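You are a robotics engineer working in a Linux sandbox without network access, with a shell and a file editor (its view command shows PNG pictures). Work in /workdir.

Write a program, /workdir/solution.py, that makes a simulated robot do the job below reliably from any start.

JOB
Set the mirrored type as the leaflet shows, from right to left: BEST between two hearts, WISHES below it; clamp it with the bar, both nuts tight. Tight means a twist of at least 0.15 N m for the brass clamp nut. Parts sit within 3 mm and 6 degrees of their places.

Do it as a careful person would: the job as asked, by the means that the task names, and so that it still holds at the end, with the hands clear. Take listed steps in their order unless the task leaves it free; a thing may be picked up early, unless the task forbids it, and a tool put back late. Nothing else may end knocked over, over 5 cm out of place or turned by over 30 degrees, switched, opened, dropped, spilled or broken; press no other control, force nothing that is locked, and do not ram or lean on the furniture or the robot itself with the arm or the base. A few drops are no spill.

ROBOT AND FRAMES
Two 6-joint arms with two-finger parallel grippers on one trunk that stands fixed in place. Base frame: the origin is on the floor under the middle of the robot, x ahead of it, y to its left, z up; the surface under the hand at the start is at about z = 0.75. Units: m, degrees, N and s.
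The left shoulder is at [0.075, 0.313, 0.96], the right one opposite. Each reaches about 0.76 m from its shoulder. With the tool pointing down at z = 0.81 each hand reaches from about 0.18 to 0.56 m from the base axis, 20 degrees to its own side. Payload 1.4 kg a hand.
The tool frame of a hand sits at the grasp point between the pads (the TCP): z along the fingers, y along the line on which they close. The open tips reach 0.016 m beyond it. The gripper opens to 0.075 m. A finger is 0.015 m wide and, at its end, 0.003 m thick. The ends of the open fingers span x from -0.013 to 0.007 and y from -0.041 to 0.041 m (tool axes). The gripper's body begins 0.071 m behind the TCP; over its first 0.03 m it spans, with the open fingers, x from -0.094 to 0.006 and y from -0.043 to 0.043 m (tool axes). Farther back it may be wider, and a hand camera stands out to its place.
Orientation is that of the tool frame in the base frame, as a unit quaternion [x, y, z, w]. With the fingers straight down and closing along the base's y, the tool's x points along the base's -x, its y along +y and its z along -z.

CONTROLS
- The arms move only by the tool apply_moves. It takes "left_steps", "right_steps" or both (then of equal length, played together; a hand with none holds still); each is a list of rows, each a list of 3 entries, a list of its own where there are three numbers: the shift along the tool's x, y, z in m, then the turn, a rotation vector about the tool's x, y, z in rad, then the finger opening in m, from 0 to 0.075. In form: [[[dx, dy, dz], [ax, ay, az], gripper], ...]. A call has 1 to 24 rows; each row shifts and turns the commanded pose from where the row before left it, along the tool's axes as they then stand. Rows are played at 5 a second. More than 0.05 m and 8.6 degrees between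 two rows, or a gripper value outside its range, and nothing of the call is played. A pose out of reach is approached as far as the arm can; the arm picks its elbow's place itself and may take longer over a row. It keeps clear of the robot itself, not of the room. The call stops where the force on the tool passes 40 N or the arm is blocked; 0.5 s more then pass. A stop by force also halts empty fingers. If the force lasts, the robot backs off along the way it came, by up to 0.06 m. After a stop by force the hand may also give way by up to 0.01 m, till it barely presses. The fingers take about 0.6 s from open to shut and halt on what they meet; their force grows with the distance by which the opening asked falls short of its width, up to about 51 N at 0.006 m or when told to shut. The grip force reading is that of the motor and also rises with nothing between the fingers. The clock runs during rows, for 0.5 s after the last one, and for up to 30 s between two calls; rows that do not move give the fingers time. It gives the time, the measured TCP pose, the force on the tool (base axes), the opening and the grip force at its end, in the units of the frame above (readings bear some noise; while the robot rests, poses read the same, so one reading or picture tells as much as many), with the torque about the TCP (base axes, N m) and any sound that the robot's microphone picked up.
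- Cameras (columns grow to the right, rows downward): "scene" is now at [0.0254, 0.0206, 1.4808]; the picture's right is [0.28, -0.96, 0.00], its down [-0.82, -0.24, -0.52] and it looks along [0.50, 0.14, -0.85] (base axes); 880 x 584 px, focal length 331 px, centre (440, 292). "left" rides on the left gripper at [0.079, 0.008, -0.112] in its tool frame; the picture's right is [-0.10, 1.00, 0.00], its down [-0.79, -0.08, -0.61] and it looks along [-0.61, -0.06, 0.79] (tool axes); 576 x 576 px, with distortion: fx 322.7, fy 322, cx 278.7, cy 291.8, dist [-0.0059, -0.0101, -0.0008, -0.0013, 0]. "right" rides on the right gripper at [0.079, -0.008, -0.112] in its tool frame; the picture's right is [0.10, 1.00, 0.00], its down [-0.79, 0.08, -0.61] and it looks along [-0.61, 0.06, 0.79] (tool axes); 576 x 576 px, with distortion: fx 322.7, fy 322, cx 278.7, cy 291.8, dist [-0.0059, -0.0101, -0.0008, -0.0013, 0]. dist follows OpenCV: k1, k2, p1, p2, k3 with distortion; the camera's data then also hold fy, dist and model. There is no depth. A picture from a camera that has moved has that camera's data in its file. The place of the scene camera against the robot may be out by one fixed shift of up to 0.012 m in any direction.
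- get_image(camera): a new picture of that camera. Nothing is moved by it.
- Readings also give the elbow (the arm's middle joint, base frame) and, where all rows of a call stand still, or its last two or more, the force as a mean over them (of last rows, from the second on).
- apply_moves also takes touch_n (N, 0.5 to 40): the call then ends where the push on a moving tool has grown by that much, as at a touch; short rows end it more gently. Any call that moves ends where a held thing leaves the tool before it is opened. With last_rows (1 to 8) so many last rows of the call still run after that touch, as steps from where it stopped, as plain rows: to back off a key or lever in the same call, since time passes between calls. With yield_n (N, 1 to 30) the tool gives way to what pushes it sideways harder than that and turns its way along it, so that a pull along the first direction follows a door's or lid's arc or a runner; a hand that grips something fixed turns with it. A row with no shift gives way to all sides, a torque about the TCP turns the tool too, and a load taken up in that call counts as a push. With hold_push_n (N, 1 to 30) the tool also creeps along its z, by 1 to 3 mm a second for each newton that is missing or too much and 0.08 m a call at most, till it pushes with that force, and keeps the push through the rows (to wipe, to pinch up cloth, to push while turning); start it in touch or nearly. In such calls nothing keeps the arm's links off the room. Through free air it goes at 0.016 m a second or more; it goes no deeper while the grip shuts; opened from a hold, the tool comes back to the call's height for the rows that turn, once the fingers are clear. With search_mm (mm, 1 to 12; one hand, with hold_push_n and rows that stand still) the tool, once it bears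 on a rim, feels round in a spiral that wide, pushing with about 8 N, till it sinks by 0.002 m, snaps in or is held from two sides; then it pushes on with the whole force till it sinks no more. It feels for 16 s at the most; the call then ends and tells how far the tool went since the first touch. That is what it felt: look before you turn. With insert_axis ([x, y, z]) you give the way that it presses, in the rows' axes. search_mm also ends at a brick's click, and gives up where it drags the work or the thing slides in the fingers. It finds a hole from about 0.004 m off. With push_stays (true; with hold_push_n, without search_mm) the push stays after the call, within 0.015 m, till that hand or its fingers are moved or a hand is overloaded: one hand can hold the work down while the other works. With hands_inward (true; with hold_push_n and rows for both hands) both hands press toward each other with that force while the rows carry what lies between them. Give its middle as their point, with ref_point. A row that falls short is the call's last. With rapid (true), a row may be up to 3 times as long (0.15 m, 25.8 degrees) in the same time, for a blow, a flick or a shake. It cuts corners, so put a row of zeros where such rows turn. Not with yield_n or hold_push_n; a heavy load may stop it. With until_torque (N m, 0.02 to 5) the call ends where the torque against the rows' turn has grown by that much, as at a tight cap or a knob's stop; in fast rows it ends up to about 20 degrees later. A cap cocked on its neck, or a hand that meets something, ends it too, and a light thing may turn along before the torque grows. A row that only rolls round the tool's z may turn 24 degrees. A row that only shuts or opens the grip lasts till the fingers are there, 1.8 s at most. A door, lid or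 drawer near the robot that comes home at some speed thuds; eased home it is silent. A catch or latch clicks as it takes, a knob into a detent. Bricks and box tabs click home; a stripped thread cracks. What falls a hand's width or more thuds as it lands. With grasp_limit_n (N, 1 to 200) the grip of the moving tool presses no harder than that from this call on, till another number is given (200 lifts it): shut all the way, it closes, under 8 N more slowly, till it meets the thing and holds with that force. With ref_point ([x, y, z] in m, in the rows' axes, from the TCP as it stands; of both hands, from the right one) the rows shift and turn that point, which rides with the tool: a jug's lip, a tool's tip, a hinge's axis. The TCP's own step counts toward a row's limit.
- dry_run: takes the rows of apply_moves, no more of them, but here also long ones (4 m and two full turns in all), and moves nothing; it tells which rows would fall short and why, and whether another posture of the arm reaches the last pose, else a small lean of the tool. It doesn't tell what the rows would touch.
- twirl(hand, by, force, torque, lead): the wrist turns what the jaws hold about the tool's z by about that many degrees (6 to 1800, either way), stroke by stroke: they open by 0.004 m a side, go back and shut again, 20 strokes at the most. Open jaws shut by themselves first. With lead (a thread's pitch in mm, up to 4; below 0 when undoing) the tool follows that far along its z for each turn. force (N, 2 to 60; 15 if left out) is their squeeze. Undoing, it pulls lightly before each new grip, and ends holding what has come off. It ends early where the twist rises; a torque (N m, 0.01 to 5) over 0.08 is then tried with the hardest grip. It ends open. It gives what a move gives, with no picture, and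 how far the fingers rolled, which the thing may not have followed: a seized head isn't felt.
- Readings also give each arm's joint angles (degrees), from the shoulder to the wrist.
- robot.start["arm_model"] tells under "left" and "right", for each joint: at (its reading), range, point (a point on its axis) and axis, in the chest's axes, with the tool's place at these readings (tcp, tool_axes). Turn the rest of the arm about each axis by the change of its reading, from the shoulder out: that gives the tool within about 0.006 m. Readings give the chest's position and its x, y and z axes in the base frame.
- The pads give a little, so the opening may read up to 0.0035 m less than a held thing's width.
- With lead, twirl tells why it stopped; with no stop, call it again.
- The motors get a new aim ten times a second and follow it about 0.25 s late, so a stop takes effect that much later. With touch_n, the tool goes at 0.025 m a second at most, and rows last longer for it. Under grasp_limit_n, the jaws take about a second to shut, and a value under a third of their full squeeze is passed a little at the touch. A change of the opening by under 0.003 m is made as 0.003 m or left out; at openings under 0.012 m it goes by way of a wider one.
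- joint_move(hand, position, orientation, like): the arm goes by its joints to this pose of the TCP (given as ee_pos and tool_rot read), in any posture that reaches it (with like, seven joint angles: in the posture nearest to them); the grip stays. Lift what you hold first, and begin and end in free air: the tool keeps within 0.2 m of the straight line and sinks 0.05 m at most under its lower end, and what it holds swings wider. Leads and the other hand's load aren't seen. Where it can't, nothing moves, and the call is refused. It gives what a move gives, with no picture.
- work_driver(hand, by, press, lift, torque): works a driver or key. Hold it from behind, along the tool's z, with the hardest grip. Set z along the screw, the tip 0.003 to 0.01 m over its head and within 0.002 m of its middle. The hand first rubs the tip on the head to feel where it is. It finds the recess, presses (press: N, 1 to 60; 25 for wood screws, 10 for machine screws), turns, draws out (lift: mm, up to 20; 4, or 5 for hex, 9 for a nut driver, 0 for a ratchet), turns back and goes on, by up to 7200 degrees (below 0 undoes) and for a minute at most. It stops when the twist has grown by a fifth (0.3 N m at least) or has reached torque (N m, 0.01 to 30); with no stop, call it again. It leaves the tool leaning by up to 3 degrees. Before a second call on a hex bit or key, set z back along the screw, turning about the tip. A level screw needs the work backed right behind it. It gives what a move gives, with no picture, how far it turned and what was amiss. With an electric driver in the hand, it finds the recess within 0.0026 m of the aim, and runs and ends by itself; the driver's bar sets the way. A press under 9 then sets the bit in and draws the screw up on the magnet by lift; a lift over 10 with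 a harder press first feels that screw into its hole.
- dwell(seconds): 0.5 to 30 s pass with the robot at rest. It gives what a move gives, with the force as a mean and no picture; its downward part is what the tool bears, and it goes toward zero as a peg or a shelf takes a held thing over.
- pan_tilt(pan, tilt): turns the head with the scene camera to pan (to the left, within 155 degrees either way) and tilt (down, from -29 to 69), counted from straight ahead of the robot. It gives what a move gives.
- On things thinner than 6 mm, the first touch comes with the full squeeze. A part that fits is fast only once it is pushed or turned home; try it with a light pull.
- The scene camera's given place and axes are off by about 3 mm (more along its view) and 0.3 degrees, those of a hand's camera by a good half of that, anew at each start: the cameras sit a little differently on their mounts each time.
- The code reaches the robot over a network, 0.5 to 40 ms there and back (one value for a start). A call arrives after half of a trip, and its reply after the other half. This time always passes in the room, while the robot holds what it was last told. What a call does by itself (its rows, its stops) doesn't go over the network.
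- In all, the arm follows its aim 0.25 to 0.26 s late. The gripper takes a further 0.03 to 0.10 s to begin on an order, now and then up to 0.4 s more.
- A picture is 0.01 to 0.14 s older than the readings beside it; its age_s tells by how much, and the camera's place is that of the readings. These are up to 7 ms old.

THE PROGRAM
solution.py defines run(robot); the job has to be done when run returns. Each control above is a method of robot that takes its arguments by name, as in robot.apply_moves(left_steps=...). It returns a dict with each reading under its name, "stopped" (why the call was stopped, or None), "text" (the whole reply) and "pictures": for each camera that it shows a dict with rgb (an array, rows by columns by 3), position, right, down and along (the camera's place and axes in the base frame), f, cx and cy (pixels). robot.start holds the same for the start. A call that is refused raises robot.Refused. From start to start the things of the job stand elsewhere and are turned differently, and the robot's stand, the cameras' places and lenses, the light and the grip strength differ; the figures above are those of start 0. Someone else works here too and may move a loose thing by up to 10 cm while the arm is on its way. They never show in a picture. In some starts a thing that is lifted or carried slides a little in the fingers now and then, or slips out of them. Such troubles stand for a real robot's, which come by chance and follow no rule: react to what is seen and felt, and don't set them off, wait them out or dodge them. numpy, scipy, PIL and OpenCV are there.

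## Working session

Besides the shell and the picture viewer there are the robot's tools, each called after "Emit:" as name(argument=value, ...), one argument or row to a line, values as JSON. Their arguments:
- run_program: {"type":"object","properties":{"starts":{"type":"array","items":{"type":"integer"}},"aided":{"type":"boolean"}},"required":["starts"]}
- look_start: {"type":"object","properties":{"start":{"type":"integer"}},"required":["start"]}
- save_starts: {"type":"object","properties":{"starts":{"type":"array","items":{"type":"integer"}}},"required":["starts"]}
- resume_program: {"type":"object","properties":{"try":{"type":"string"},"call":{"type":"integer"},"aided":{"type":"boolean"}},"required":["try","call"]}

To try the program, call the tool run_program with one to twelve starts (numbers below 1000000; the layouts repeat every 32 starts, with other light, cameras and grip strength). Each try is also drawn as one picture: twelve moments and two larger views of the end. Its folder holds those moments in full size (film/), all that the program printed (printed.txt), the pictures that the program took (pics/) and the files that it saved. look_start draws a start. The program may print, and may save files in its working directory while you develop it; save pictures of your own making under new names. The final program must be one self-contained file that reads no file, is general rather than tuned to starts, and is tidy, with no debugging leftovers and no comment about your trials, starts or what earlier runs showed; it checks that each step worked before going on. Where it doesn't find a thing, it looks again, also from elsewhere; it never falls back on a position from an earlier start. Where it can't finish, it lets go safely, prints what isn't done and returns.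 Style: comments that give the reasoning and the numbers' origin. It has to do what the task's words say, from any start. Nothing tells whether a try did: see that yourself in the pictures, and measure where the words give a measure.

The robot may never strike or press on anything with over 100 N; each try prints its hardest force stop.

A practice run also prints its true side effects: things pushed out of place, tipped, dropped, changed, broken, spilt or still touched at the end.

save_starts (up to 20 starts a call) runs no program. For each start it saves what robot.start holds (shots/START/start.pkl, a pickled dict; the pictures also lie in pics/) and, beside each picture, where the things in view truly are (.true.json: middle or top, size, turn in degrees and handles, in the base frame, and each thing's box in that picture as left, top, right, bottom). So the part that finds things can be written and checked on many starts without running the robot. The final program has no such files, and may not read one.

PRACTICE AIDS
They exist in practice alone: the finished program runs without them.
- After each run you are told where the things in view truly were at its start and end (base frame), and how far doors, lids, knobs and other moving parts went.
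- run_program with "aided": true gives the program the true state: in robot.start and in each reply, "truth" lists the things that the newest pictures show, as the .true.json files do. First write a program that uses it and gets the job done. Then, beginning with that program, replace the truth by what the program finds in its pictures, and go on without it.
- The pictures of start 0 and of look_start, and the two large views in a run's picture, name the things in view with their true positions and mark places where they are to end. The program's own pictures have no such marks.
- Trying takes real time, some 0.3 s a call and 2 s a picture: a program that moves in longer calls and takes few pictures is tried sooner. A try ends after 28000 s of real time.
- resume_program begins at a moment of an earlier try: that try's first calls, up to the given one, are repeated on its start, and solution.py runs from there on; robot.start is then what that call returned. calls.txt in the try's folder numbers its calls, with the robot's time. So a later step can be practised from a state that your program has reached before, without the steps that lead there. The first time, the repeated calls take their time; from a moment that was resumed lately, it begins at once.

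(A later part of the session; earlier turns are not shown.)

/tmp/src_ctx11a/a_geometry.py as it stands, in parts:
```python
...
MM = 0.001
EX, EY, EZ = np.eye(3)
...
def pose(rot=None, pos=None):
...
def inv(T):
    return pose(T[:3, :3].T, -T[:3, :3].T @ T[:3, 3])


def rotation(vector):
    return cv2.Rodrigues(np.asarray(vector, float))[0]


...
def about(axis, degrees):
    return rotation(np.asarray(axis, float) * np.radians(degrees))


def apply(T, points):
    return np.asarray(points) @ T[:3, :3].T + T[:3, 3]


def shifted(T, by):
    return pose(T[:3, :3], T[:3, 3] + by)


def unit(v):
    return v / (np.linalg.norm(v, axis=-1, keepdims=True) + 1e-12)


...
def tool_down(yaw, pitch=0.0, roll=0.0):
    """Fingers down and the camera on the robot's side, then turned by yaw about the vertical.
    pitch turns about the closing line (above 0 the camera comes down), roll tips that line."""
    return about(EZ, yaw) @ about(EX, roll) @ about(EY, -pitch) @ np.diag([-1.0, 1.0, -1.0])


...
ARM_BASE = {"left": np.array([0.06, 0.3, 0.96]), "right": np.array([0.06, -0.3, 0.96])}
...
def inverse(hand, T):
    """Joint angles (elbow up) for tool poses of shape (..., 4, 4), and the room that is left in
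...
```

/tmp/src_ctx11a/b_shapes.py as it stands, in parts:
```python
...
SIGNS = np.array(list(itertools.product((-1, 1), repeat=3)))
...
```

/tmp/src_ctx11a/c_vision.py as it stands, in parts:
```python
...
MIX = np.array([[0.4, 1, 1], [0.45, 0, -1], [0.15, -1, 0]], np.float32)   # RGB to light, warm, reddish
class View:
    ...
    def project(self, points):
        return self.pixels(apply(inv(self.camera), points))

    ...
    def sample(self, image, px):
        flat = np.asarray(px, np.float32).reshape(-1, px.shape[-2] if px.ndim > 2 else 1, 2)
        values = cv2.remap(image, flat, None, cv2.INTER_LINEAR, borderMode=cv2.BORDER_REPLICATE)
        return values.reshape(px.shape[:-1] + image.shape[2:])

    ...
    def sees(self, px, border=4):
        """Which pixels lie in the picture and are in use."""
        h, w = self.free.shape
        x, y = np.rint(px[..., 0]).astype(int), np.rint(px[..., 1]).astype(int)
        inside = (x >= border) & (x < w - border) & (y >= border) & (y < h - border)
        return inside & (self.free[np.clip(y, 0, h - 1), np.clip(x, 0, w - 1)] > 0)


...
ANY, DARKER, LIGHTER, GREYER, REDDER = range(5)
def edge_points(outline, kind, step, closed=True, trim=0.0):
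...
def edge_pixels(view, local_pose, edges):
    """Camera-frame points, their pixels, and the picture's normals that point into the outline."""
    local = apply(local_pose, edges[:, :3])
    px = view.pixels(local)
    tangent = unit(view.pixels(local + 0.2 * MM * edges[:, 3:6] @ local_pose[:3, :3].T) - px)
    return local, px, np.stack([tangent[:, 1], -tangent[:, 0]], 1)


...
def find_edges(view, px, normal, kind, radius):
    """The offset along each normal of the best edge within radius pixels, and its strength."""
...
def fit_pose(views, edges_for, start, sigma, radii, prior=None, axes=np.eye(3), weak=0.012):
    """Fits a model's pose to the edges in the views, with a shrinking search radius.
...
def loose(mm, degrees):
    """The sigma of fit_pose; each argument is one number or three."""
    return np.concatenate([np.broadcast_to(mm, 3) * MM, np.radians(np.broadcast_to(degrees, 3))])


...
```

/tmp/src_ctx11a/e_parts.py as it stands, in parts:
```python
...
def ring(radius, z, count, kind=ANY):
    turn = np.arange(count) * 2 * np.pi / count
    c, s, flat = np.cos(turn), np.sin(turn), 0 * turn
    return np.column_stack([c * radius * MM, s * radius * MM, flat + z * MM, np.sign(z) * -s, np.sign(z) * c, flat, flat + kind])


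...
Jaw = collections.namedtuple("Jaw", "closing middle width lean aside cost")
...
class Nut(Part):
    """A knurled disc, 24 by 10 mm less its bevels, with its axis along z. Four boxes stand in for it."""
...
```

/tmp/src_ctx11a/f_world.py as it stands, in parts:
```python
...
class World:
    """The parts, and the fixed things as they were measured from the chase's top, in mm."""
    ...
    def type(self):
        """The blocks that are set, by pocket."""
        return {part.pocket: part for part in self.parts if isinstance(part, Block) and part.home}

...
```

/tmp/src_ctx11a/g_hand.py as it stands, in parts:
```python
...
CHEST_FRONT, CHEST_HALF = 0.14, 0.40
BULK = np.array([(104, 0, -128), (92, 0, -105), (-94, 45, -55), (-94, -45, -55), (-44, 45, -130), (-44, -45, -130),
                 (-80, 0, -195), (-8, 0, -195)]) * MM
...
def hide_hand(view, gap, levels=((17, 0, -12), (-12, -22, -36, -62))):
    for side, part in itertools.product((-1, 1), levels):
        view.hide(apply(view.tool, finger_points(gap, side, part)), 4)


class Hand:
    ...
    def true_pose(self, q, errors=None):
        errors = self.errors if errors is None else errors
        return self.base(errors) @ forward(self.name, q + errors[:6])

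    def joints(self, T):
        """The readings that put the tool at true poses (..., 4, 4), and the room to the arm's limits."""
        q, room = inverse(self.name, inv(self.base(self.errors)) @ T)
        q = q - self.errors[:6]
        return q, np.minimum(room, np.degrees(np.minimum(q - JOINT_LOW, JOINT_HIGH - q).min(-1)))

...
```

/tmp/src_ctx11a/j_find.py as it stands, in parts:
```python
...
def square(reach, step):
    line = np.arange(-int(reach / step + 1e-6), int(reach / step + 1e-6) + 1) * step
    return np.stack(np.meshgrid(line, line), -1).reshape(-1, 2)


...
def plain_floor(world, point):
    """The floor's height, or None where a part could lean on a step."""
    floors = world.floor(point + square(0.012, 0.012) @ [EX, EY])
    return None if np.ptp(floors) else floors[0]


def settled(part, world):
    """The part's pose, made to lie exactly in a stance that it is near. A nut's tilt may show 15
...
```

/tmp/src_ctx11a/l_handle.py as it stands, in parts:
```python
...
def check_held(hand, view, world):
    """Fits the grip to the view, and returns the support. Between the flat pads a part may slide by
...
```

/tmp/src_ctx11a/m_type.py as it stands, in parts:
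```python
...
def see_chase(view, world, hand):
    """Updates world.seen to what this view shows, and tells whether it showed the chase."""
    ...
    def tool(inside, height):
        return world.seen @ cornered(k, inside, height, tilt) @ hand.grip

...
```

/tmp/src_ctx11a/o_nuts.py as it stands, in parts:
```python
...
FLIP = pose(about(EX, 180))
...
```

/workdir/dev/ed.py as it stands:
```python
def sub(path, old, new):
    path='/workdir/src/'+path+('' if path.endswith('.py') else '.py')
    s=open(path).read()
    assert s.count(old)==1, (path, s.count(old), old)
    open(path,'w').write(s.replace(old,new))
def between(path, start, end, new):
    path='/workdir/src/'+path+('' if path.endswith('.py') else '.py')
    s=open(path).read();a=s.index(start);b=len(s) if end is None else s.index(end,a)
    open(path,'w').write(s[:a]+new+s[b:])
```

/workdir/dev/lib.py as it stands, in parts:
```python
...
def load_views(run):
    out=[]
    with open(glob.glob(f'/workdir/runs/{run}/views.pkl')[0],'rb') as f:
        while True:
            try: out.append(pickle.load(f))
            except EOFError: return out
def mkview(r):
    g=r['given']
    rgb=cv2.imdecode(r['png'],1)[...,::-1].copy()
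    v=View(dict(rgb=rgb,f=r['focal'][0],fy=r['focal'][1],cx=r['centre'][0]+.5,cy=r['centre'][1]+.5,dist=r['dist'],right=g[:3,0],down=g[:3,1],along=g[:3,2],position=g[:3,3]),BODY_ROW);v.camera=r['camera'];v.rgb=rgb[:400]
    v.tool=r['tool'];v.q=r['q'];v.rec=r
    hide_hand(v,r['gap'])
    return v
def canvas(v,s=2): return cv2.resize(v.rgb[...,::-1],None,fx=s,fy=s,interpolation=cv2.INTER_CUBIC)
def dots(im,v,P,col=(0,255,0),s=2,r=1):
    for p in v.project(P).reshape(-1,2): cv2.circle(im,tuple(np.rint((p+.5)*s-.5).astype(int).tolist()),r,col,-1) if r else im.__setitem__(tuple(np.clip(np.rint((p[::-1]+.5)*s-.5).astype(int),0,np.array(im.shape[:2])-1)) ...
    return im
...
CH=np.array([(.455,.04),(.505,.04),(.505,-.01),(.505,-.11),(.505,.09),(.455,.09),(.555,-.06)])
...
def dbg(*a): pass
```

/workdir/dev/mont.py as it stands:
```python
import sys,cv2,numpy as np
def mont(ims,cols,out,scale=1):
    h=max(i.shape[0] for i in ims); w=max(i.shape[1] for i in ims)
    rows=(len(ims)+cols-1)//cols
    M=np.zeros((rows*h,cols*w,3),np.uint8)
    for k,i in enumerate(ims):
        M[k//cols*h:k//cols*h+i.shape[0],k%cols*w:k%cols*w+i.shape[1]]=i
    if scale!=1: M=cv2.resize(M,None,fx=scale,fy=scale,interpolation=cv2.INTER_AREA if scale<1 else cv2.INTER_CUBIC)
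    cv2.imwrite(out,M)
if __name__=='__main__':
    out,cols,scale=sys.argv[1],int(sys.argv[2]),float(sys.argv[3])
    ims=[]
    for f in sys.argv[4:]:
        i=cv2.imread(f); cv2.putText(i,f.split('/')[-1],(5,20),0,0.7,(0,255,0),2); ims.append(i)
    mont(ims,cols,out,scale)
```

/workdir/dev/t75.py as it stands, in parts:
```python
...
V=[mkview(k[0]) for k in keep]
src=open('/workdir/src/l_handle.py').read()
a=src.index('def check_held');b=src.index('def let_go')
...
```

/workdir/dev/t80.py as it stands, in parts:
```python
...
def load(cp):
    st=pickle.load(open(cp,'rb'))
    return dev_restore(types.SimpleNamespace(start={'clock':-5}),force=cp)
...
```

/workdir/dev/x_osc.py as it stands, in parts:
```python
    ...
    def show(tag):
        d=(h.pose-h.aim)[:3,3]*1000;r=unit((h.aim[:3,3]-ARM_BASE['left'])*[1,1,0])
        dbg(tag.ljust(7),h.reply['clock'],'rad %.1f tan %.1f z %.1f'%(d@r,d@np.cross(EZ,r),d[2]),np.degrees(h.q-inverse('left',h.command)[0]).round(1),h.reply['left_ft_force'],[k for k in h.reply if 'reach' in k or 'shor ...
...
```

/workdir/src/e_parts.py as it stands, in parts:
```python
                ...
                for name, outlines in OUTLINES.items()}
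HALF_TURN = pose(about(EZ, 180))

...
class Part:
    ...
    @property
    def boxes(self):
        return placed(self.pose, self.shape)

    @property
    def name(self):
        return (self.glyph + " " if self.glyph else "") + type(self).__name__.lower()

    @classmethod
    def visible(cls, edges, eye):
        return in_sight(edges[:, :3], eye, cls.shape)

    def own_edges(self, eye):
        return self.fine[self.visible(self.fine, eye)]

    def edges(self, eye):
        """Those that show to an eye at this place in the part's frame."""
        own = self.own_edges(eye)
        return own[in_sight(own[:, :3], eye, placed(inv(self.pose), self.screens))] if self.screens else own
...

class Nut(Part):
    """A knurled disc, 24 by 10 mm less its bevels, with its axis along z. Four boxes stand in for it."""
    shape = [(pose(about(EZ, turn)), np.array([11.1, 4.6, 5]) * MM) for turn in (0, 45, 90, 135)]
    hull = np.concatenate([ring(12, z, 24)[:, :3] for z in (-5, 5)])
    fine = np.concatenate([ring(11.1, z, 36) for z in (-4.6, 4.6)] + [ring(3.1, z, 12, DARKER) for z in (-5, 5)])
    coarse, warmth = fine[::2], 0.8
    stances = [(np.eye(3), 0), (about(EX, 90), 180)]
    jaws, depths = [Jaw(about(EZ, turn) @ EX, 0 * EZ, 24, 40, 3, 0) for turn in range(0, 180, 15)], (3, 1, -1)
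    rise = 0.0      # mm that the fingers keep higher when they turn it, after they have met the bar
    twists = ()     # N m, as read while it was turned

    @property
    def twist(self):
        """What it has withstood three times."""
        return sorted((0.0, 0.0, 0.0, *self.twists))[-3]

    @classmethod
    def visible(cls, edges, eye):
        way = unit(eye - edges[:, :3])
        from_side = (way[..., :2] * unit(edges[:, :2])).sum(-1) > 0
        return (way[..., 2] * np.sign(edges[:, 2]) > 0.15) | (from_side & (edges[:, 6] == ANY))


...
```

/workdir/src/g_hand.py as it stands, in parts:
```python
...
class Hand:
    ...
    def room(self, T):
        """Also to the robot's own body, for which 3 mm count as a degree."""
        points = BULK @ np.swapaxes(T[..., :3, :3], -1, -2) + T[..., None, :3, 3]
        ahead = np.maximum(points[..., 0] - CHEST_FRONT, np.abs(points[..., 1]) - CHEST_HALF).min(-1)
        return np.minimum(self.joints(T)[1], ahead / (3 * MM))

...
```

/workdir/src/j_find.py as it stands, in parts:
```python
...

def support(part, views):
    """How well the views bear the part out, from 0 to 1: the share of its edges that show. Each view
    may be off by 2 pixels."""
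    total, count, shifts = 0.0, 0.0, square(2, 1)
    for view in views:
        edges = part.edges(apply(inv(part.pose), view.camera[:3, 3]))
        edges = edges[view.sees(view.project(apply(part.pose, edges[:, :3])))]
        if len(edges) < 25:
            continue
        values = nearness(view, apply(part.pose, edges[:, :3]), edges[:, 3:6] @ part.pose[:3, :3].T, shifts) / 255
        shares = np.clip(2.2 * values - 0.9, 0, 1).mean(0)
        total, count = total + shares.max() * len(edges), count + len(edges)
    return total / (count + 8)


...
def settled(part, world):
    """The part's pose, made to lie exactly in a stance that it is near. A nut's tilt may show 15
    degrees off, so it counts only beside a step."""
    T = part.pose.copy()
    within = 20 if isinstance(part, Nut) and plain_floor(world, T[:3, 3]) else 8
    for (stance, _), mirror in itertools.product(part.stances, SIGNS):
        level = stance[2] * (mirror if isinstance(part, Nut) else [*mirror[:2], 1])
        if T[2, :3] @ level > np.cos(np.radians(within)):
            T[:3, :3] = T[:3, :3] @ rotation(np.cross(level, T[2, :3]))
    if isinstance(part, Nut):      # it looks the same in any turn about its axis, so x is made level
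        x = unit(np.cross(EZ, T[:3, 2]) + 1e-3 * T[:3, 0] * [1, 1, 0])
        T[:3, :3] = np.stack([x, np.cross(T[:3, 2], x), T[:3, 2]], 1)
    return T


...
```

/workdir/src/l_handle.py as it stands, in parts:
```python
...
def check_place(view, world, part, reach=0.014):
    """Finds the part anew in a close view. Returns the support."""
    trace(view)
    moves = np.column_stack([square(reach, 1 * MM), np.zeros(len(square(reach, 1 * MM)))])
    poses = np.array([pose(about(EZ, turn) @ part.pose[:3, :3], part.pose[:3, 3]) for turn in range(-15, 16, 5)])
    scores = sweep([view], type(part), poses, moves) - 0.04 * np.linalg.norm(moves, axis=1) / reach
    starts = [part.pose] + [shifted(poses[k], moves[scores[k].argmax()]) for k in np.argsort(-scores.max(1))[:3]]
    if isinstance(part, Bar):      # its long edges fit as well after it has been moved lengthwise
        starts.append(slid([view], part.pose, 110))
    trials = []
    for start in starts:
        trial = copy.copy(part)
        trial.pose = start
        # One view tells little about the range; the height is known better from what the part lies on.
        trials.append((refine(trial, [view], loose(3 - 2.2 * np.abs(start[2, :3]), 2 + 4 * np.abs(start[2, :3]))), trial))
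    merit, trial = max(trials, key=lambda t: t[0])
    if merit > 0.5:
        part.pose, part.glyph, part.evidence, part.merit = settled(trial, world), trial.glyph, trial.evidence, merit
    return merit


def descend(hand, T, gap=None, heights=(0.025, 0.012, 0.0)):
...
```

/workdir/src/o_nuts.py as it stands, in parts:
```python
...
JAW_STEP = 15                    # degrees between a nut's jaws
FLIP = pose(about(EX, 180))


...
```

View /tmp/a.png

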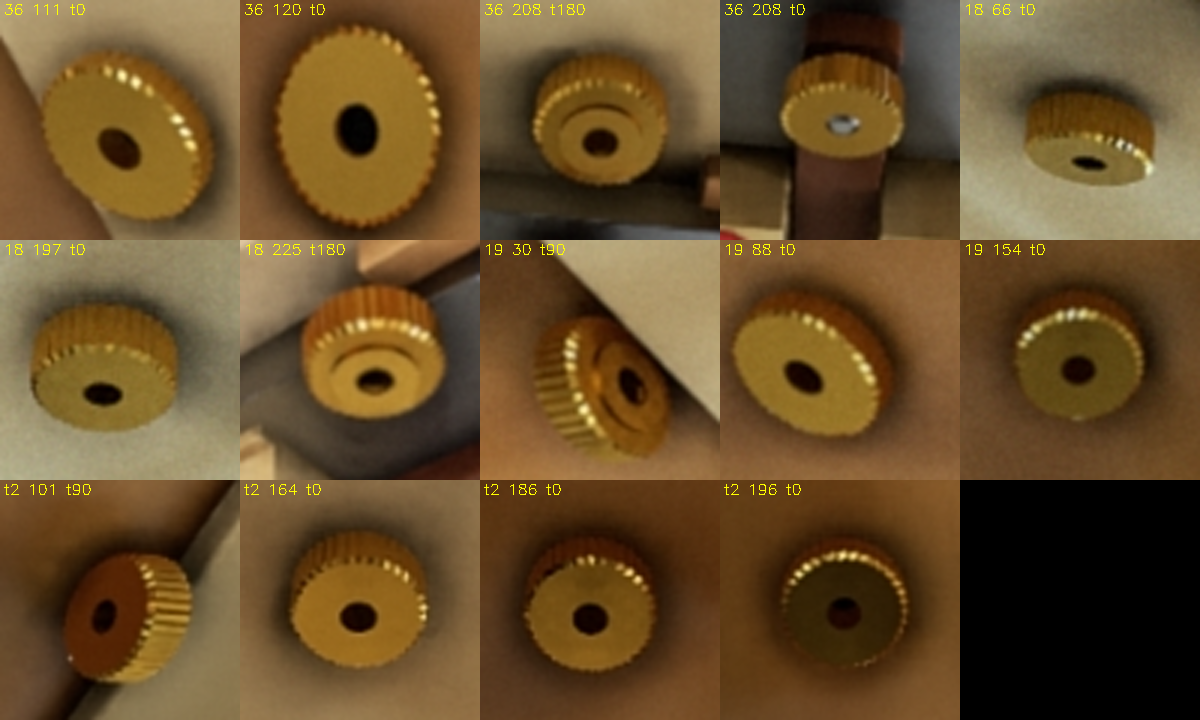

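```bash
cd /workdir; cd dev; python3 show.py 033_start56 | tail -c 400; python3 - <<'E'
from lib import *
R=load_views('033_start56')
print([t for t in R[-1]['truth'] if 'bar' in t['name']])
ims=[canvas(mkview(R[i]),1) for i in (-1,-2,-3,-4)]
cv2.imwrite('/tmp/a.png',np.vstack([np.hstack(ims[:2]),np.hstack(ims[2:])]))
E
```

```text
take l | 122 set10 l | 124 proof l | 125 take r | 127 put r | 129 take l | 132 put l | 134 take l | 136 set11 l | 138 proof l | 139 survey l | 142 take l | 144 survey l | 153 survey r | 156 survey l | 165 survey r | 168 survey l | 177 survey r | 180 survey l | 183 survey r | 186 survey l | 189 survey r | 192 survey l | 195 survey r | 198 survey l | 201 survey r | 204 survey l | 207 survey r | 210
[{'name': 'clamp bar', 'centre': [0.52, 0.098, 0.767], 'size': [0.24, 0.02, 0.008], 'yaw': -88.0, 'tilt': 16, 'foot_top_z': [0.759, 0.775]}]
```

View /tmp/a.png

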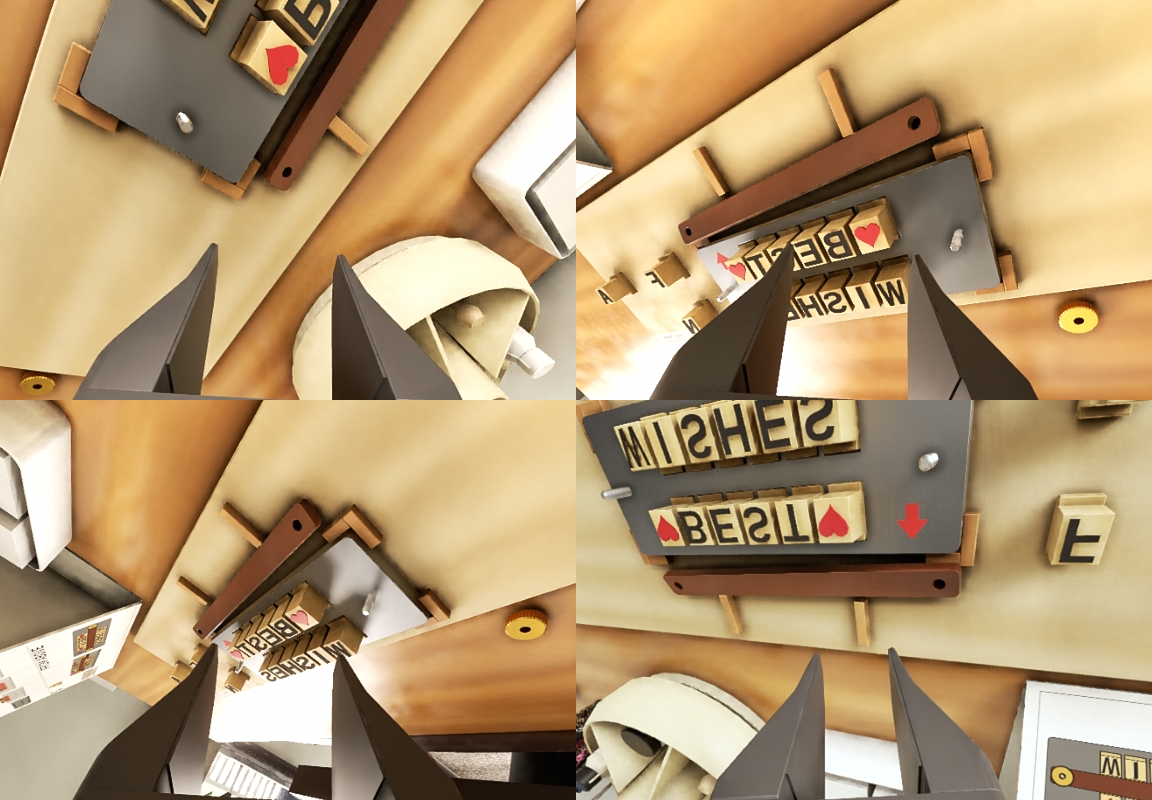

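```bash
cd /workdir/dev && cat > t105.py <<'E'
# collect close views of nuts with truth -> /tmp/nuts.pkl
from lib import *
out=[]
for d in sorted(glob.glob('/workdir/runs/0[23]*_start*')):
    run=d.split('/')[-1]
    if int(run[:3]) not in (28,29,32,33) and int(run[:3])<35: continue
    try: C=pickle.load(open(d+'/C.pkl','rb'))['C']
    except: continue
    off=np.append(C[:2,3]-CH[np.argmin(np.linalg.norm(CH-C[:2,3],axis=1))],0)
    for i,r in enumerate(load_views(run)):
        if r['tag'] not in('take','put','nut') or not r['truth']: continue
        for n,(kind,T,g) in enumerate(r['parts']):
            if kind!='Nut': continue
            held=r['grip'] is not None and n==len(r['parts'])-1
            if np.linalg.norm(T[:3,3]-r['tool'][:3,3])>.075: continue
            tr=[t for t in r['truth'] if 'nut' in t['name'] and np.linalg.norm(np.array(t['centre'])+off-T[:3,3])<.02]
            if tr: out.append(dict(run=run,i=i,r={k:v for k,v in r.items() if k not in('truth','parts')},T=T,held=held,p=np.array(tr[0]['centre'])+off,tilt=tr[0]['tilt'],C=C))
pickle.dump(out,open('/tmp/nuts.pkl','wb'))
print(len(out),collections.Counter((o['held'],int(round(o['tilt']/45))*45) for o in out))
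E
python3 t105.py; cat > t106.py <<'E'
from lib import *
D=pickle.load(open('/tmp/nuts.pkl','rb'))
res=[]
for o in D:
    if o['held'] or o['tilt']>1: continue
    v=mkview(o['r']);T=pose(pos=o['p']);T[2,3]=.755 if T[2,3]<.759 else .764 if T[2,3]<.768 else np.nan
    if np.isnan(T[2,3]): continue
    top=np.concatenate([ring(3.1,5,12,DARKER),ring(11.3,5,36)])
    T,sh,n=fit_pose([v],lambda e:top,T,loose((3,3,.01),.01),(6,4,3,2,2))
    if sh<.5: continue
    eye=apply(inv(T),v.camera[:3,3]);az=np.arctan2(eye[1],eye[0]);el=np.degrees(np.arcsin(unit(eye)[2]))
    # profiles of edge strength: far side radial (z=5), side radial, near side down the wall (r=12)
    def prof(P):
        px=v.project(apply(T,P));ch=np.log(v.sample(v.smooth,px))@MIX
        g=np.diff(ch,axis=1);return np.sqrt(g[...,0]**2+.7*g[...,1]**2).mean(0)
    rs=np.arange(9,14,.1);zs=np.arange(6,-8,-.1)
    def radial(a0,z): 
        a=az+np.radians(a0);return prof(np.stack([np.outer(np.cos(a),rs),np.outer(np.sin(a),rs),np.full((len(a),len(rs)),z)],-1)*MM)
    far=radial(180+np.arange(-40,41,4),5);s1=radial(90+np.arange(-8,9,2),1);s2=radial(-90+np.arange(-8,9,2),1)
    a=az+np.radians(np.arange(-30,31,3));near=prof(np.stack([np.outer(np.cos(a),12+0*zs),np.outer(np.sin(a),12+0*zs),np.outer(1+0*a,zs)],-1)*MM)
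    res.append((el,far/far.max(),(s1+s2)/(s1+s2).max(),near/near.max()))
for lo,hi in((20,40),(40,52),(52,65),(65,90)):
    R=[r for r in res if lo<=r[0]<hi]
    if not R: continue
    print(lo,hi,len(R))
    print(' far ',np.median([rs[r[1].argmax()]+.05 for r in R]).round(2),' side',np.median([rs[r[2].argmax()]+.05 for r in R]).round(2))
    m=np.mean([r[3] for r in R],0);print(' near',' '.join('%.1f:%d'%(z,100*x) for z,x in zip(zs[::5],m[::5])))
E
python3 t106.py
```

```text
466 Counter({(True, 0): 260, (False, 0): 160, (True, 180): 24, (False, 90): 8, (False, 45): 4, (True, 45): 4, (False, 180): 4, (True, 90): 2})
20 40 2
 far  11.75  side 11.3
 near 6.0:46 5.5:59 5.0:56 4.5:56 4.0:63 3.5:40 3.0:30 2.5:24 2.0:20 1.5:18 1.0:14 0.5:15 0.0:12 -0.5:12 -1.0:14 -1.5:20 -2.0:30 -2.5:37 -3.0:48 -3.5:44 -4.0:26 -4.5:20 -5.0:24 -5.5:24 -6.0:20 -6.5:16 -7.0:12 -7.5:8
40 52 14
 far  10.85  side 11.9
 near 6.0:41 5.5:36 5.0:45 4.5:68 4.0:82 3.5:77 3.0:51 2.5:32 2.0:20 1.5:16 1.0:14 0.5:15 0.0:20 -0.5:28 -1.0:39 -1.5:49 -2.0:58 -2.5:60 -3.0:57 -3.5:48 -4.0:39 -4.5:32 -5.0:29 -5.5:30 -6.0:30 -6.5:30 -7.0:28 -7.5:24
52 65 59
 far  10.95  side 11.15
 near 6.0:44 5.5:38 5.0:48 4.5:63 4.0:73 3.5:75 3.0:69 2.5:57 2.0:45 1.5:33 1.0:27 0.5:25 0.0:27 -0.5:30 -1.0:35 -1.5:39 -2.0:43 -2.5:43 -3.0:40 -3.5:36 -4.0:31 -4.5:27 -5.0:24 -5.5:23 -6.0:22 -6.5:21 -7.0:21 -7.5:20
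65 90 54
 far  11.15  side 11.05
 near 6.0:58 5.5:58 5.0:60 4.5:61 4.0:61 3.5:61 3.0:57 2.5:52 2.0:47 1.5:45 1.0:43 0.5:41 0.0:41 -0.5:37 -1.0:37 -1.5:35 -2.0:36 -2.5:34 -3.0:33 -3.5:31 -4.0:29 -4.5:27 -5.0:27 -5.5:25 -6.0:25 -6.5:23 -7.0:22 -7.5:22
```

```bash
cd /workdir/dev && cat > t107.py <<'E'
from lib import *
D=pickle.load(open('/tmp/nuts.pkl','rb'))
def edges(rt,zt,rb,zb,rc,rh,collar):
    E=[ring(rt,zt,36),ring(rb,zb,36),ring(rh,5,12,DARKER),ring(rh,-5,12,DARKER)]+([ring(rc,-5,24)] if collar else [])
    E=np.concatenate(E);inner=np.hypot(E[:,0],E[:,1])<.009
    def vis(eye):
        way=unit(eye-E[:,:3]);side=(way[:,:2]*unit(E[:,:2])).sum(1)>0
        return E[(way[:,2]*np.sign(E[:,2])>.15)|(side&~inner)]
    return vis
def prep(o):
    v=mkview(o['r'])
    if o['held']:
        v.free[:]=1;hide_hand(v,.024,((17,0,-12),(-12,-22,-36,-62)))
    R=o['T'][:3,:3]
    if (R[2,2]>0)!=(o['tilt']<90): R=R@about(EX,180)
    return v,pose(R,o['p'])
up=[prep(o) for o in D if o['tilt']<2][::4];down=[prep(o) for o in D if o['tilt']>170]
print(len(up),len(down))
def score(S,p,collar):
    f=edges(*p,collar);out=[]
    for v,T in S:
        T2,sh,n=fit_pose([v],f,T,loose(2,.3),(6,4,3,2,2))
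        lp=inv(v.camera)@T2;E=f(inv(lp)[:3,3]);_,px,nr=edge_pixels(v,lp,E);k=v.sees(px)
        o,s=find_edges(v,px[k],nr[k],E[k,6],3)
        out.append((np.mean(np.exp(-o**2/1.0)*(s>.015)),(T2-T)[:3,3]@unit(T[:3,3]-v.camera[:3,3])*1000))
    return np.array(out)
p=[11.1,4.6,11.1,-4.6,7.5,3.1]
for S,c in((up,False),(down,True)): r=score(S,p,c);print('old',r.mean(0),r[:,1].std())
p=[11.1,4.8,11.5,-2.3,7.3,3.1]
for it in range(2):
    for k,st in((0,.25),(1,.3),(2,.3),(3,.4),(5,.15)):
        c=[(score(up,p[:k]+[p[k]+d*st]+p[k+1:],False)[:,0].mean(),d) for d in(-1,0,1)];p[k]+=max(c)[1]*st
    r=score(up,p,False);print(np.array(p),r.mean(0),r[:,1].std(),flush=True)
for it in range(3):
    for k,st in((0,.25),(1,.3),(2,.3),(3,.4),(4,.3)):
        c=[(score(down,p[:k]+[p[k]+d*st]+p[k+1:],True)[:,0].mean(),d) for d in(-1,0,1)];p[k]+=max(c)[1]*st
    r=score(down,p,True);print('down',np.array(p),r.mean(0),r[:,1].std(),flush=True)
E
time python3 t107.py
```

```text
89 28
old [0.68 0.37] 0.8048828693824834
old [ 0.59 -0.08] 0.918234531633122
[10.85  5.1  11.8  -2.3   7.3   3.1 ] [ 0.74 -0.55] 0.8240739368876905
[10.85  5.1  11.8  -2.3   7.3   3.1 ] [ 0.74 -0.55] 0.8240739368876905
down [11.1  5.4 11.5 -2.3  7.3  3.1] [ 0.71 -1.01] 1.0679339620408166
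down [11.1  5.1 11.5 -2.3  7.3  3.1] [ 0.73 -1.21] 1.008653544833135
down [11.1  5.1 11.5 -2.3  7.3  3.1] [ 0.73 -1.21] 1.008653544833135
real	0m25.382s
user	0m24.962s
sys	0m0.685s
```

```bash
cd /workdir/dev && python3 - <<'E'
from ed import *
between('e_parts','class Nut(Part):','    jaws, depths = [Jaw(about(EZ, turn)','''class Nut(Part):
    """A knurled disc of 24 mm, with its axis along z. Four boxes stand in for it. It is 10 mm high with
    the collar on its underside, and takes the thread only with that collar down."""
    shape = [(pose(about(EZ, turn)), np.array([11.1, 4.6, 5]) * MM) for turn in (0, 45, 90, 135)]
    hull = np.concatenate([ring(12, z, 24)[:, :3] for z in (-5, 5)])
    fine = np.concatenate([ring(11, 5, 36), ring(11.6, -2.3, 36), ring(3.1, 5, 12, DARKER), ring(3.1, -5, 12, DARKER)])
    coarse, warmth = fine[::2], 0.8
    stances = [(np.eye(3), 0), (about(EX, 180), 0), (about(EX, 90), 360)]
''')
sub('e_parts','HALF_TURN = pose(about(EZ, 180))','HALF_TURN, FLIP = pose(about(EZ, 180)), pose(about(EX, 180))')
sub('o_nuts','FLIP = pose(about(EX, 180))\n','')
E
cat > t108.py <<'E'
from lib import *
D=pickle.load(open('/tmp/nuts.pkl','rb'))
RADII,TURNS=np.arange(5,9.6,.25),np.radians(np.arange(0,360,6))
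ANN=np.stack(np.broadcast_arrays(np.cos(TURNS)[:,None]*RADII,np.sin(TURNS)[:,None]*RADII,5),-1)*MM
def rough(v,T):
    P=np.log(v.sample(v.smooth[...,1],v.project(apply(T,ANN))))
    P=sum(np.roll(P,k,0) for k in range(-2,3))/5
    dip=(P[:,:-8]+P[:,8:])/2-P[:,4:-4]
    return np.percentile(np.abs(dip).max(1),[50,75,90])
out=[]
for o in D:
    v=mkview(o['r'])
    if o['held']: v.free[:]=1;hide_hand(v,.024)
    T=pose(o['T'][:3,:3],o['p']) if o['tilt']%180<5 or o['tilt']>175 else o['T']
    if apply(inv(T),v.camera[:3,3])[2]<0: T=T@FLIP
    n=Nut(T);T,sh,_=fit_pose([v],n.edges,T,loose(2,2),(6,4,3,2,2))
    e=apply(inv(T),v.camera[:3,3])
    out.append((o['run'],o['i'],o['held'],o['tilt'],round(sh,2),round(unit(e)[2],2),rough(v,T)*100))
up=[x for x in out if x[3]<60]
print(np.percentile([x[6] for x in up],[5,50,95,99,100],axis=0))
for x in sorted(up,key=lambda x:-x[6][1])[:8]: print(x)
print()
for x in [x for x in out if x[3]>=60 and (not x[2] or x[1]%4==0)]: print(x)
E
python3 t108.py | sed 's/np.float[0-9]*//g; s/array//'
```

```text
[[ 0.61  0.91  1.42]
 [ 2.06  2.89  3.87]
 [11.89 23.99 33.93]
 [20.28 38.43 52.36]
 [30.53 48.72 65.64]]
('033_start30', 156, True, 1, (0.37), (0.85), ([16.87, 48.72, 65.64]))
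('029_start6', 126, True, 0, (0.49), (0.84), ([30.53, 46.63, 50.8 ]))
('032_start23', 170, True, 1, (0.52), (0.85), ([24.92, 45.53, 54.6 ]))
('033_start30', 155, False, 0, (0.64), (0.91), ([ 7.31, 39.26, 51.06]))
('029_start4', 164, True, 2, (0.41), (0.87), ([18.14, 39.07, 61.61]))
('032_start27', 170, True, 0, (0.37), (0.86), ([10.5 , 36.71, 52.61]))
('032_start23', 164, True, 0, (0.42), (0.84), ([22.22, 35.91, 42.85]))
('033_start42', 178, True, 1, (0.49), (0.86), ([16.7 , 35.84, 57.89]))

('028_start2', 192, False, 90, (0.38), (0.9), ([ 8.32, 24.18, 27.25]))
('028_start8', 266, False, 90, (0.8), (0.31), ([ 3.1 ,  5.98, 10.8 ]))
('028_start8', 267, False, 90, (0.47), (0.29), ([ 7.68, 21.75, 52.46]))
('028_start8', 268, False, 90, (0.52), (0.44), ([ 4.78, 14.36, 22.5 ]))
('029_start19', 116, False, 90, (0.83), (0.42), ([ 2.6 ,  3.86, 14.67]))
('029_start19', 117, False, 90, (0.77), (0.48), ([3.24, 4.03, 5.5 ]))
('029_start19', 149, False, 90, (0.45), (0.72), ([ 3.58,  5.71, 17.17]))
('029_start19', 150, False, 90, (0.62), (0.67), ([3.73, 4.76, 7.19]))
('033_start18', 225, False, 180, (0.74), (0.66), ([ 9.12, 23.  , 24.96]))
('033_start18', 228, True, 178, (0.73), (0.5), ([17.46, 35.1 , 42.36]))
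('033_start18', 232, True, 179, (0.71), (0.49), ([16.48, 33.74, 41.48]))
('033_start18', 236, True, 178, (0.71), (0.49), ([16.01, 33.77, 44.32]))
('033_start36', 202, False, 180, (0.8), (0.85), ([ 7.66, 12.07, 25.85]))
('033_start36', 203, False, 180, (0.83), (0.85), ([ 8.81, 13.24, 27.5 ]))
('033_start36', 208, False, 180, (0.72), (0.77), ([ 6.95, 20.92, 30.85]))
('033_start36', 216, True, 180, (0.79), (0.84), ([14.  , 27.87, 34.42]))
('033_start36', 220, True, 180, (0.81), (0.84), ([17.36, 24.89, 36.56]))
```

```bash
cd /workdir/dev && cat > t108.py <<'E'
from lib import *
D=pickle.load(open('/tmp/nuts.pkl','rb'))
RADII,TURNS=np.arange(5,9.6,.25),np.radians(np.arange(0,360,6))
ANN=np.stack(np.broadcast_arrays(np.cos(TURNS)[:,None]*RADII,np.sin(TURNS)[:,None]*RADII,5),-1)*MM
def rough(v,T):
    S=square(2*MM,.5*MM)@[EX,EY]
    P=np.log(v.sample(v.smooth[...,1],v.project(apply(T,ANN+S[:,None,None]))))
    P=sum(np.roll(P,k,1) for k in range(-2,3))/5
    dip=np.abs((P[...,:-8]+P[...,8:])/2-P[...,4:-4]).max(-1)
    return np.percentile(dip,[50,75,90],axis=1).min(1)
out=[]
G=np.stack(np.broadcast_arrays(*np.meshgrid(np.arange(-14,14,.2),np.arange(-14,14,.2)),5),-1)*MM
for o in D:
    v=mkview(o['r'])
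    if o['held']: v.free[:]=1;hide_hand(v,.024)
    T=pose(o['T'][:3,:3],o['p']) if o['tilt']%180<5 or o['tilt']>175 else o['T']
    if apply(inv(T),v.camera[:3,3])[2]<0: T=T@FLIP
    n=Nut(T);T,sh,_=fit_pose([v],n.edges,T,loose(2,2),(6,4,3,2,2))
    e=apply(inv(T),v.camera[:3,3])
    out.append((o['run'],o['i'],o['held'],o['tilt'],round(sh,2),round(unit(e)[2],2),rough(v,T)*100,v.sample(v.rgb,v.project(apply(T,G)))[...,::-1].copy()))
up=[x for x in out if x[3]<60]
print(np.percentile([x[6] for x in up],[5,50,95,99,100],axis=0))
S=sorted(up,key=lambda x:-x[6][1])[:9]+[x for x in out if x[3]>=60 and (not x[2] or x[1]%4==0)]
ims=[]
for x in S:
    im=x[7];cv2.putText(im,'t%d %.0f %.0f %.0f'%(x[3],*x[6]),(2,12),0,.4,(255,255,0),1);cv2.putText(im,'%.2f'%x[5],(2,135),0,.4,(255,255,0),1);ims.append(im)
while len(ims)%9: ims.append(0*ims[0])
cv2.imwrite('/tmp/a.png',np.vstack([np.hstack(ims[k:k+9]) for k in range(0,len(ims),9)]))
E
python3 t108.py
```

```text
[[ 0.56  0.87  1.28]
 [ 1.83  2.45  3.29]
 [ 5.31  9.53 14.99]
 [ 9.71 18.41 25.35]
 [12.09 24.51 43.88]]
```

View /tmp/a.png

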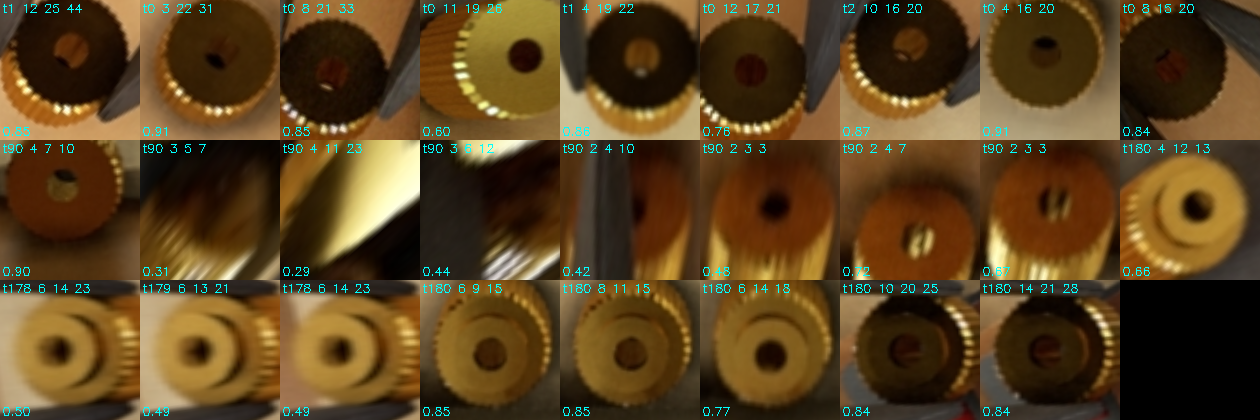

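```bash
cd /workdir/dev && python3 - <<'E'
from ed import *
sub('e_parts','ring(3.1, 5, 12, DARKER), ring(3.1, -5, 12, DARKER)])','ring(3.1, 5, 12), ring(3.1, -5, 12)])')
sub('e_parts','(from_side & (edges[:, 6] == ANY))','(from_side & (np.hypot(*edges[:, :2].T) > 5 * MM))')
E
sed -i 's/S=square(2\*MM,.5\*MM)/S=square(4.2*MM,.7*MM)/' t108.py; python3 t108.py
```

```text
[[ 0.56  0.89  1.3 ]
 [ 1.79  2.4   3.2 ]
 [ 4.61  8.01 12.48]
 [ 5.34  9.3  14.35]
 [ 6.02 11.55 18.99]]
```

View /tmp/a.png

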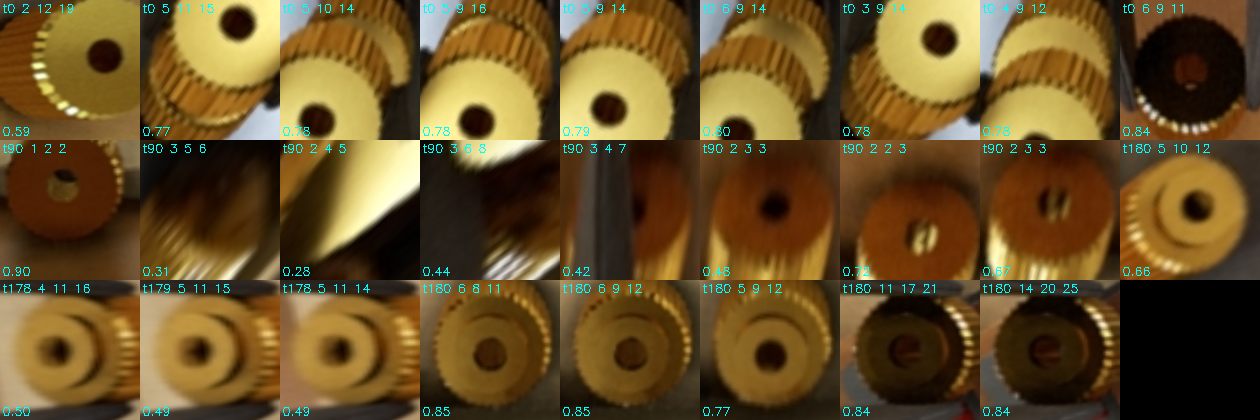

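```bash
cd /workdir/dev && cat > t109.py <<'E'
from lib import *
import types
D=[o for o in pickle.load(open('/tmp/nuts.pkl','rb')) if o['held'] and o['tilt']<4 and o['run']!='028_start8']
def test(label,fine):
    Nut.fine=fine;out=[]
    for o in D[::2]:
        r=o['r'];v=mkview(r);W=World(o['C']);row=[]
        sight=unit(o['p']-v.camera[:3,3]);across=unit(np.cross(v.tool[:3,1],sight))
        R=o['T'][:3,:3];R=R if R[2,2]>0 else R@about(EX,180)
        for d in (-3,0,3):
            T=pose(R,o['p']+d*MM*sight+d*.5*MM*across)
            h=types.SimpleNamespace(part=Nut(T),grip=inv(T)@v.tool,holding=True,width=.024,felt=False,name='x')
            m=check_held(h,v,W);e=((v.tool@inv(h.grip))[:3,3]-o['p'])*1000
            row+=[m,e@sight,e@across,e@v.tool[:3,1]]
        out.append(row+[-sight[2]])
    A=np.array(out);print(label)
    for nm,m in(('steep',A[:,-1]>.7),('flat',A[:,-1]<=.7)):
        print('  ',nm,m.sum(),'mean',A[m].mean(0)[:-1],'\n            sd  ',A[m].std(0)[:-1],'min merit',np.sort(A[m,4])[:3])
test('new',Nut.fine)
test('old',np.concatenate([ring(11.1,z,36) for z in(-4.6,4.6)]+[ring(3.1,z,12,DARKER) for z in(-5,5)]))
test('new2',np.concatenate([ring(11.3,5,36),ring(11.7,-2.3,36),ring(3.1,5,16),ring(3.1,-5,16)]))
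E
python3 t109.py
```

```text
new
   steep 79 mean [ 0.71 -2.48 -0.47 -0.29  0.72 -0.9  -0.49 -0.29  0.71  0.87 -0.53 -0.26] 
            sd   [0.04 0.82 1.09 1.24 0.05 0.79 1.1  1.23 0.05 0.86 1.12 1.23] min merit [0.61 0.63 0.63]
   flat 21 mean [ 0.69 -2.44 -0.95 -0.11  0.69 -0.57 -1.02 -0.02  0.68  1.22 -1.06  0.05] 
            sd   [0.03 0.99 1.4  1.39 0.03 0.85 1.39 1.41 0.05 0.87 1.42 1.39] min merit [0.63 0.64 0.65]
old
   steep 79 mean [ 0.69 -1.77 -0.76 -0.3   0.71  0.2  -0.8  -0.29  0.72  1.75 -0.8  -0.25] 
            sd   [0.05 1.08 1.05 1.24 0.04 0.9  1.13 1.25 0.04 0.88 1.15 1.23] min merit [0.62 0.62 0.63]
   flat 21 mean [ 0.62 -1.16 -1.22 -0.24  0.66  1.25 -1.36 -0.1   0.67  2.93 -1.49  0.18] 
            sd   [0.07 1.2  1.09 1.09 0.05 0.83 1.46 1.17 0.04 0.87 1.47 1.47] min merit [0.5  0.61 0.63]
new2
   steep 79 mean [ 0.67 -1.99 -0.32 -0.27  0.69 -0.11 -0.38 -0.26  0.7   2.14 -0.51 -0.26] 
            sd   [0.05 0.81 1.09 1.2  0.04 0.73 1.11 1.21 0.05 0.72 1.11 1.25] min merit [0.52 0.6  0.62]
   flat 21 mean [ 0.67 -2.02 -0.93 -0.07  0.69 -0.   -1.    0.03  0.69  2.28 -1.07  0.09] 
            sd   [0.04 1.01 1.4  1.36 0.03 0.67 1.41 1.4  0.04 0.76 1.43 1.4 ] min merit [0.61 0.64 0.65]
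```

```bash
cd /workdir/dev && python3 - <<'E'
from ed import *
sub('e_parts','ring(11, 5, 36), ring(11.6, -2.3, 36)','ring(11.15, 5, 36), ring(11.6, -2.3, 36)')
sub('e_parts','''    @classmethod
    def visible(cls, edges, eye):
        way = unit(eye - edges[:, :3])''','''    def weigh(self, evidence):
        """Adds evidence that the frame's z points away from the collar. Returns the frame's turn that makes it so."""
        total = np.clip(self.evidence + evidence, -6, 6)
        self.evidence = abs(total)
        return FLIP if total < 0 else np.eye(4)

    @classmethod
    def visible(cls, edges, eye):
        way = unit(eye - edges[:, :3])''')
# face reading
sub('j_find','''def support(part, views):''','''def relief(T, view):
    """How far, in percent, the brightness on this face of a nut strays from an even slope between its
    hole and its rim, wherever within 4 mm that is least. The plain face has 1 to 5, the collar 8 to 20."""
    spokes = np.array([ring(radius, 5, 60)[:, :3] for radius in np.arange(5, 9.6, 0.25)])
    light = np.log(view.sample(view.smooth[..., 1], view.project(apply(T, spokes + (square(4.2 * MM, 0.7 * MM) @ [EX, EY])[:, None, None]))))
    light = sum(np.roll(light, k, 2) for k in range(-3, 4)) / 7
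    return 100 * np.percentile(np.abs((light[:, :-8] + light[:, 8:]) / 2 - light[:, 4:-4]).max(1), 75, axis=1).min()


def read_face(nut, view):
    """Turns the nut's frame over if this close view shows that its collar is on the other side."""
    eye = apply(inv(nut.pose), view.camera[:3, 3])
    T = nut.pose if eye[2] > 0 else nut.pose @ FLIP
    if abs(unit(eye)[2]) > 0.45 and view.sees(view.project(apply(T, ring(9, 5, 12)[:, :3]))).all():
        dbg('   relief %.1f' % relief(T, view), eye[2] > 0, nut.evidence)
        nut.pose = nut.pose @ nut.weigh(np.sign(eye[2]) * np.clip(6.5 - relief(T, view), -4, 4))


def support(part, views):''')
sub('j_find','''    T = part.pose.copy()
    within = 20 if isinstance(part, Nut) and plain_floor(world, T[:3, 3]) else 8
    for (stance, _), mirror in itertools.product(part.stances, SIGNS):
        level = stance[2] * (mirror if isinstance(part, Nut) else [*mirror[:2], 1])
        if T[2, :3] @ level > np.cos(np.radians(within)):
            T[:3, :3] = T[:3, :3] @ rotation(np.cross(level, T[2, :3]))
    if isinstance(part, Nut):      # it looks the same in any turn about its axis, so x is made level
        x = unit(np.cross(EZ, T[:3, 2]) + 1e-3 * T[:3, 0] * [1, 1, 0])
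        T[:3, :3] = np.stack([x, np.cross(T[:3, 2], x), T[:3, 2]], 1)
    return T''','''    T, within = part.pose.copy(), 8
    if isinstance(part, Nut):      # it looks the same in any turn about its axis, so x is made level
        x = unit(np.cross(EZ, T[:3, 2]) + 1e-3 * np.cross(T[:3, 1], T[:3, 2]))
        T[:3, :3] = np.stack([x, np.cross(T[:3, 2], x), T[:3, 2]], 1)
        within = 20 if plain_floor(world, T[:3, 3]) else 8
    for (stance, _), mirror in itertools.product(part.stances, SIGNS):
        level = stance[2] * [*mirror[:2], 1]
        if T[2, :3] @ level > np.cos(np.radians(within)):
            T[:3, :3] = T[:3, :3] @ rotation(np.cross(level, T[2, :3]))
    return T''')
sub('l_handle','''        part.pose, part.glyph, part.evidence, part.merit = settled(trial, world), trial.glyph, trial.evidence, merit
''','''        part.pose, part.glyph, part.evidence, part.merit = settled(trial, world), trial.glyph, trial.evidence, merit
        if isinstance(part, Nut):
            read_face(part, view)
''')
sub('l_handle','''    starts = [part.pose] + [shifted(poses[k], moves[scores[k].argmax()]) for k in np.argsort(-scores.max(1))[:3]]
''','''    starts = [part.pose] + [shifted(poses[k], moves[scores[k].argmax()]) for k in np.argsort(-scores.max(1))[:3]]
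''')
# physical reach
sub('g_hand','''        """Also to the robot's own body, for which 3 mm count as a degree."""
        points = BULK @ np.swapaxes(T[..., :3, :3], -1, -2) + T[..., None, :3, 3]
        ahead = np.maximum(points[..., 0] - CHEST_FRONT, np.abs(points[..., 1]) - CHEST_HALF).min(-1)
        return np.minimum(self.joints(T)[1], ahead / (3 * MM))''','''        """Also to the robot's own body, for which 3 mm count as a degree, and to the end of the real
        arm's reach, which the readings don't show. The errors cancel within 2 mm straight ahead of the
        shoulder, so what is left of them there is the shift of the head camera's frame."""
        points = BULK @ np.swapaxes(T[..., :3, :3], -1, -2) + T[..., None, :3, 3]
        ahead = np.maximum(points[..., 0] - CHEST_FRONT, np.abs(points[..., 1]) - CHEST_HALF).min(-1)
        middle = pose(tool_down(0), ARM_BASE[self.name] + [0.39, 0, -0.11])
        shift = (self.true_pose(inverse(self.name, middle)[0]) - middle) * [0, 0, 0, 1]
        return np.min([self.joints(T)[1], inverse(self.name, T - shift)[1], ahead / (3 * MM)], 0)''')
E
grep -n "\.room(" ../src/*.py; python3 - <<'E'
from lib import *
R=load_views('033_start56');v=mkview(R[-4]);W=World(R[-4]['seen']);im=canvas(v,3)
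ims=[]
for i in (-4,-1):
    v=mkview(R[i]);see_chase(v,W,type('H',(),dict(part=None)));im=canvas(v,3)
    for sx,sy in itertools.product((1,-1),(1,-1)):
        P=np.array([(53,133),(53,103),(45,103),(45,125),(23,125),(23,133)])*[sx,sy]
        for z,c in((-3,(0,255,0)),): dots(im,v,apply(W.seen,edge_points(np.column_stack([P,np.full(6,z)])*MM,ANY,1.5*MM)[:,:3]),c,3,1)
    ims.append(im)
cv2.imwrite('/tmp/a.png',np.hstack([ims[0][180:680,900:1400],ims[1][80:680,130:830][:500]]))
E
```

```text
../src/g_hand.py:226:        return options[np.argmax(np.minimum(self.room(options), 8))]
../src/g_hand.py:243:            room = self.room(np.concatenate([tools, ends]))
../src/g_hand.py:244:            merit = min(0.0, (spare - wanted).min(), (room.min() - min(4, room[0] - 0.5, self.room(T) - 0.5)) * MM)
../src/h_setup.py:34:    options = options[hand.room(options) > 8]
../src/i_survey.py:14:    options = options[hand.room(options) > 8]
../src/k_plan.py:58:    room = np.minimum(hand.room(tools[steep]), hand.room(lifted(tools[steep], HOVER)) + 3)
../src/l_handle.py:58:            or hand.room(T) < 4 or spare < -1.5 * MM):
```

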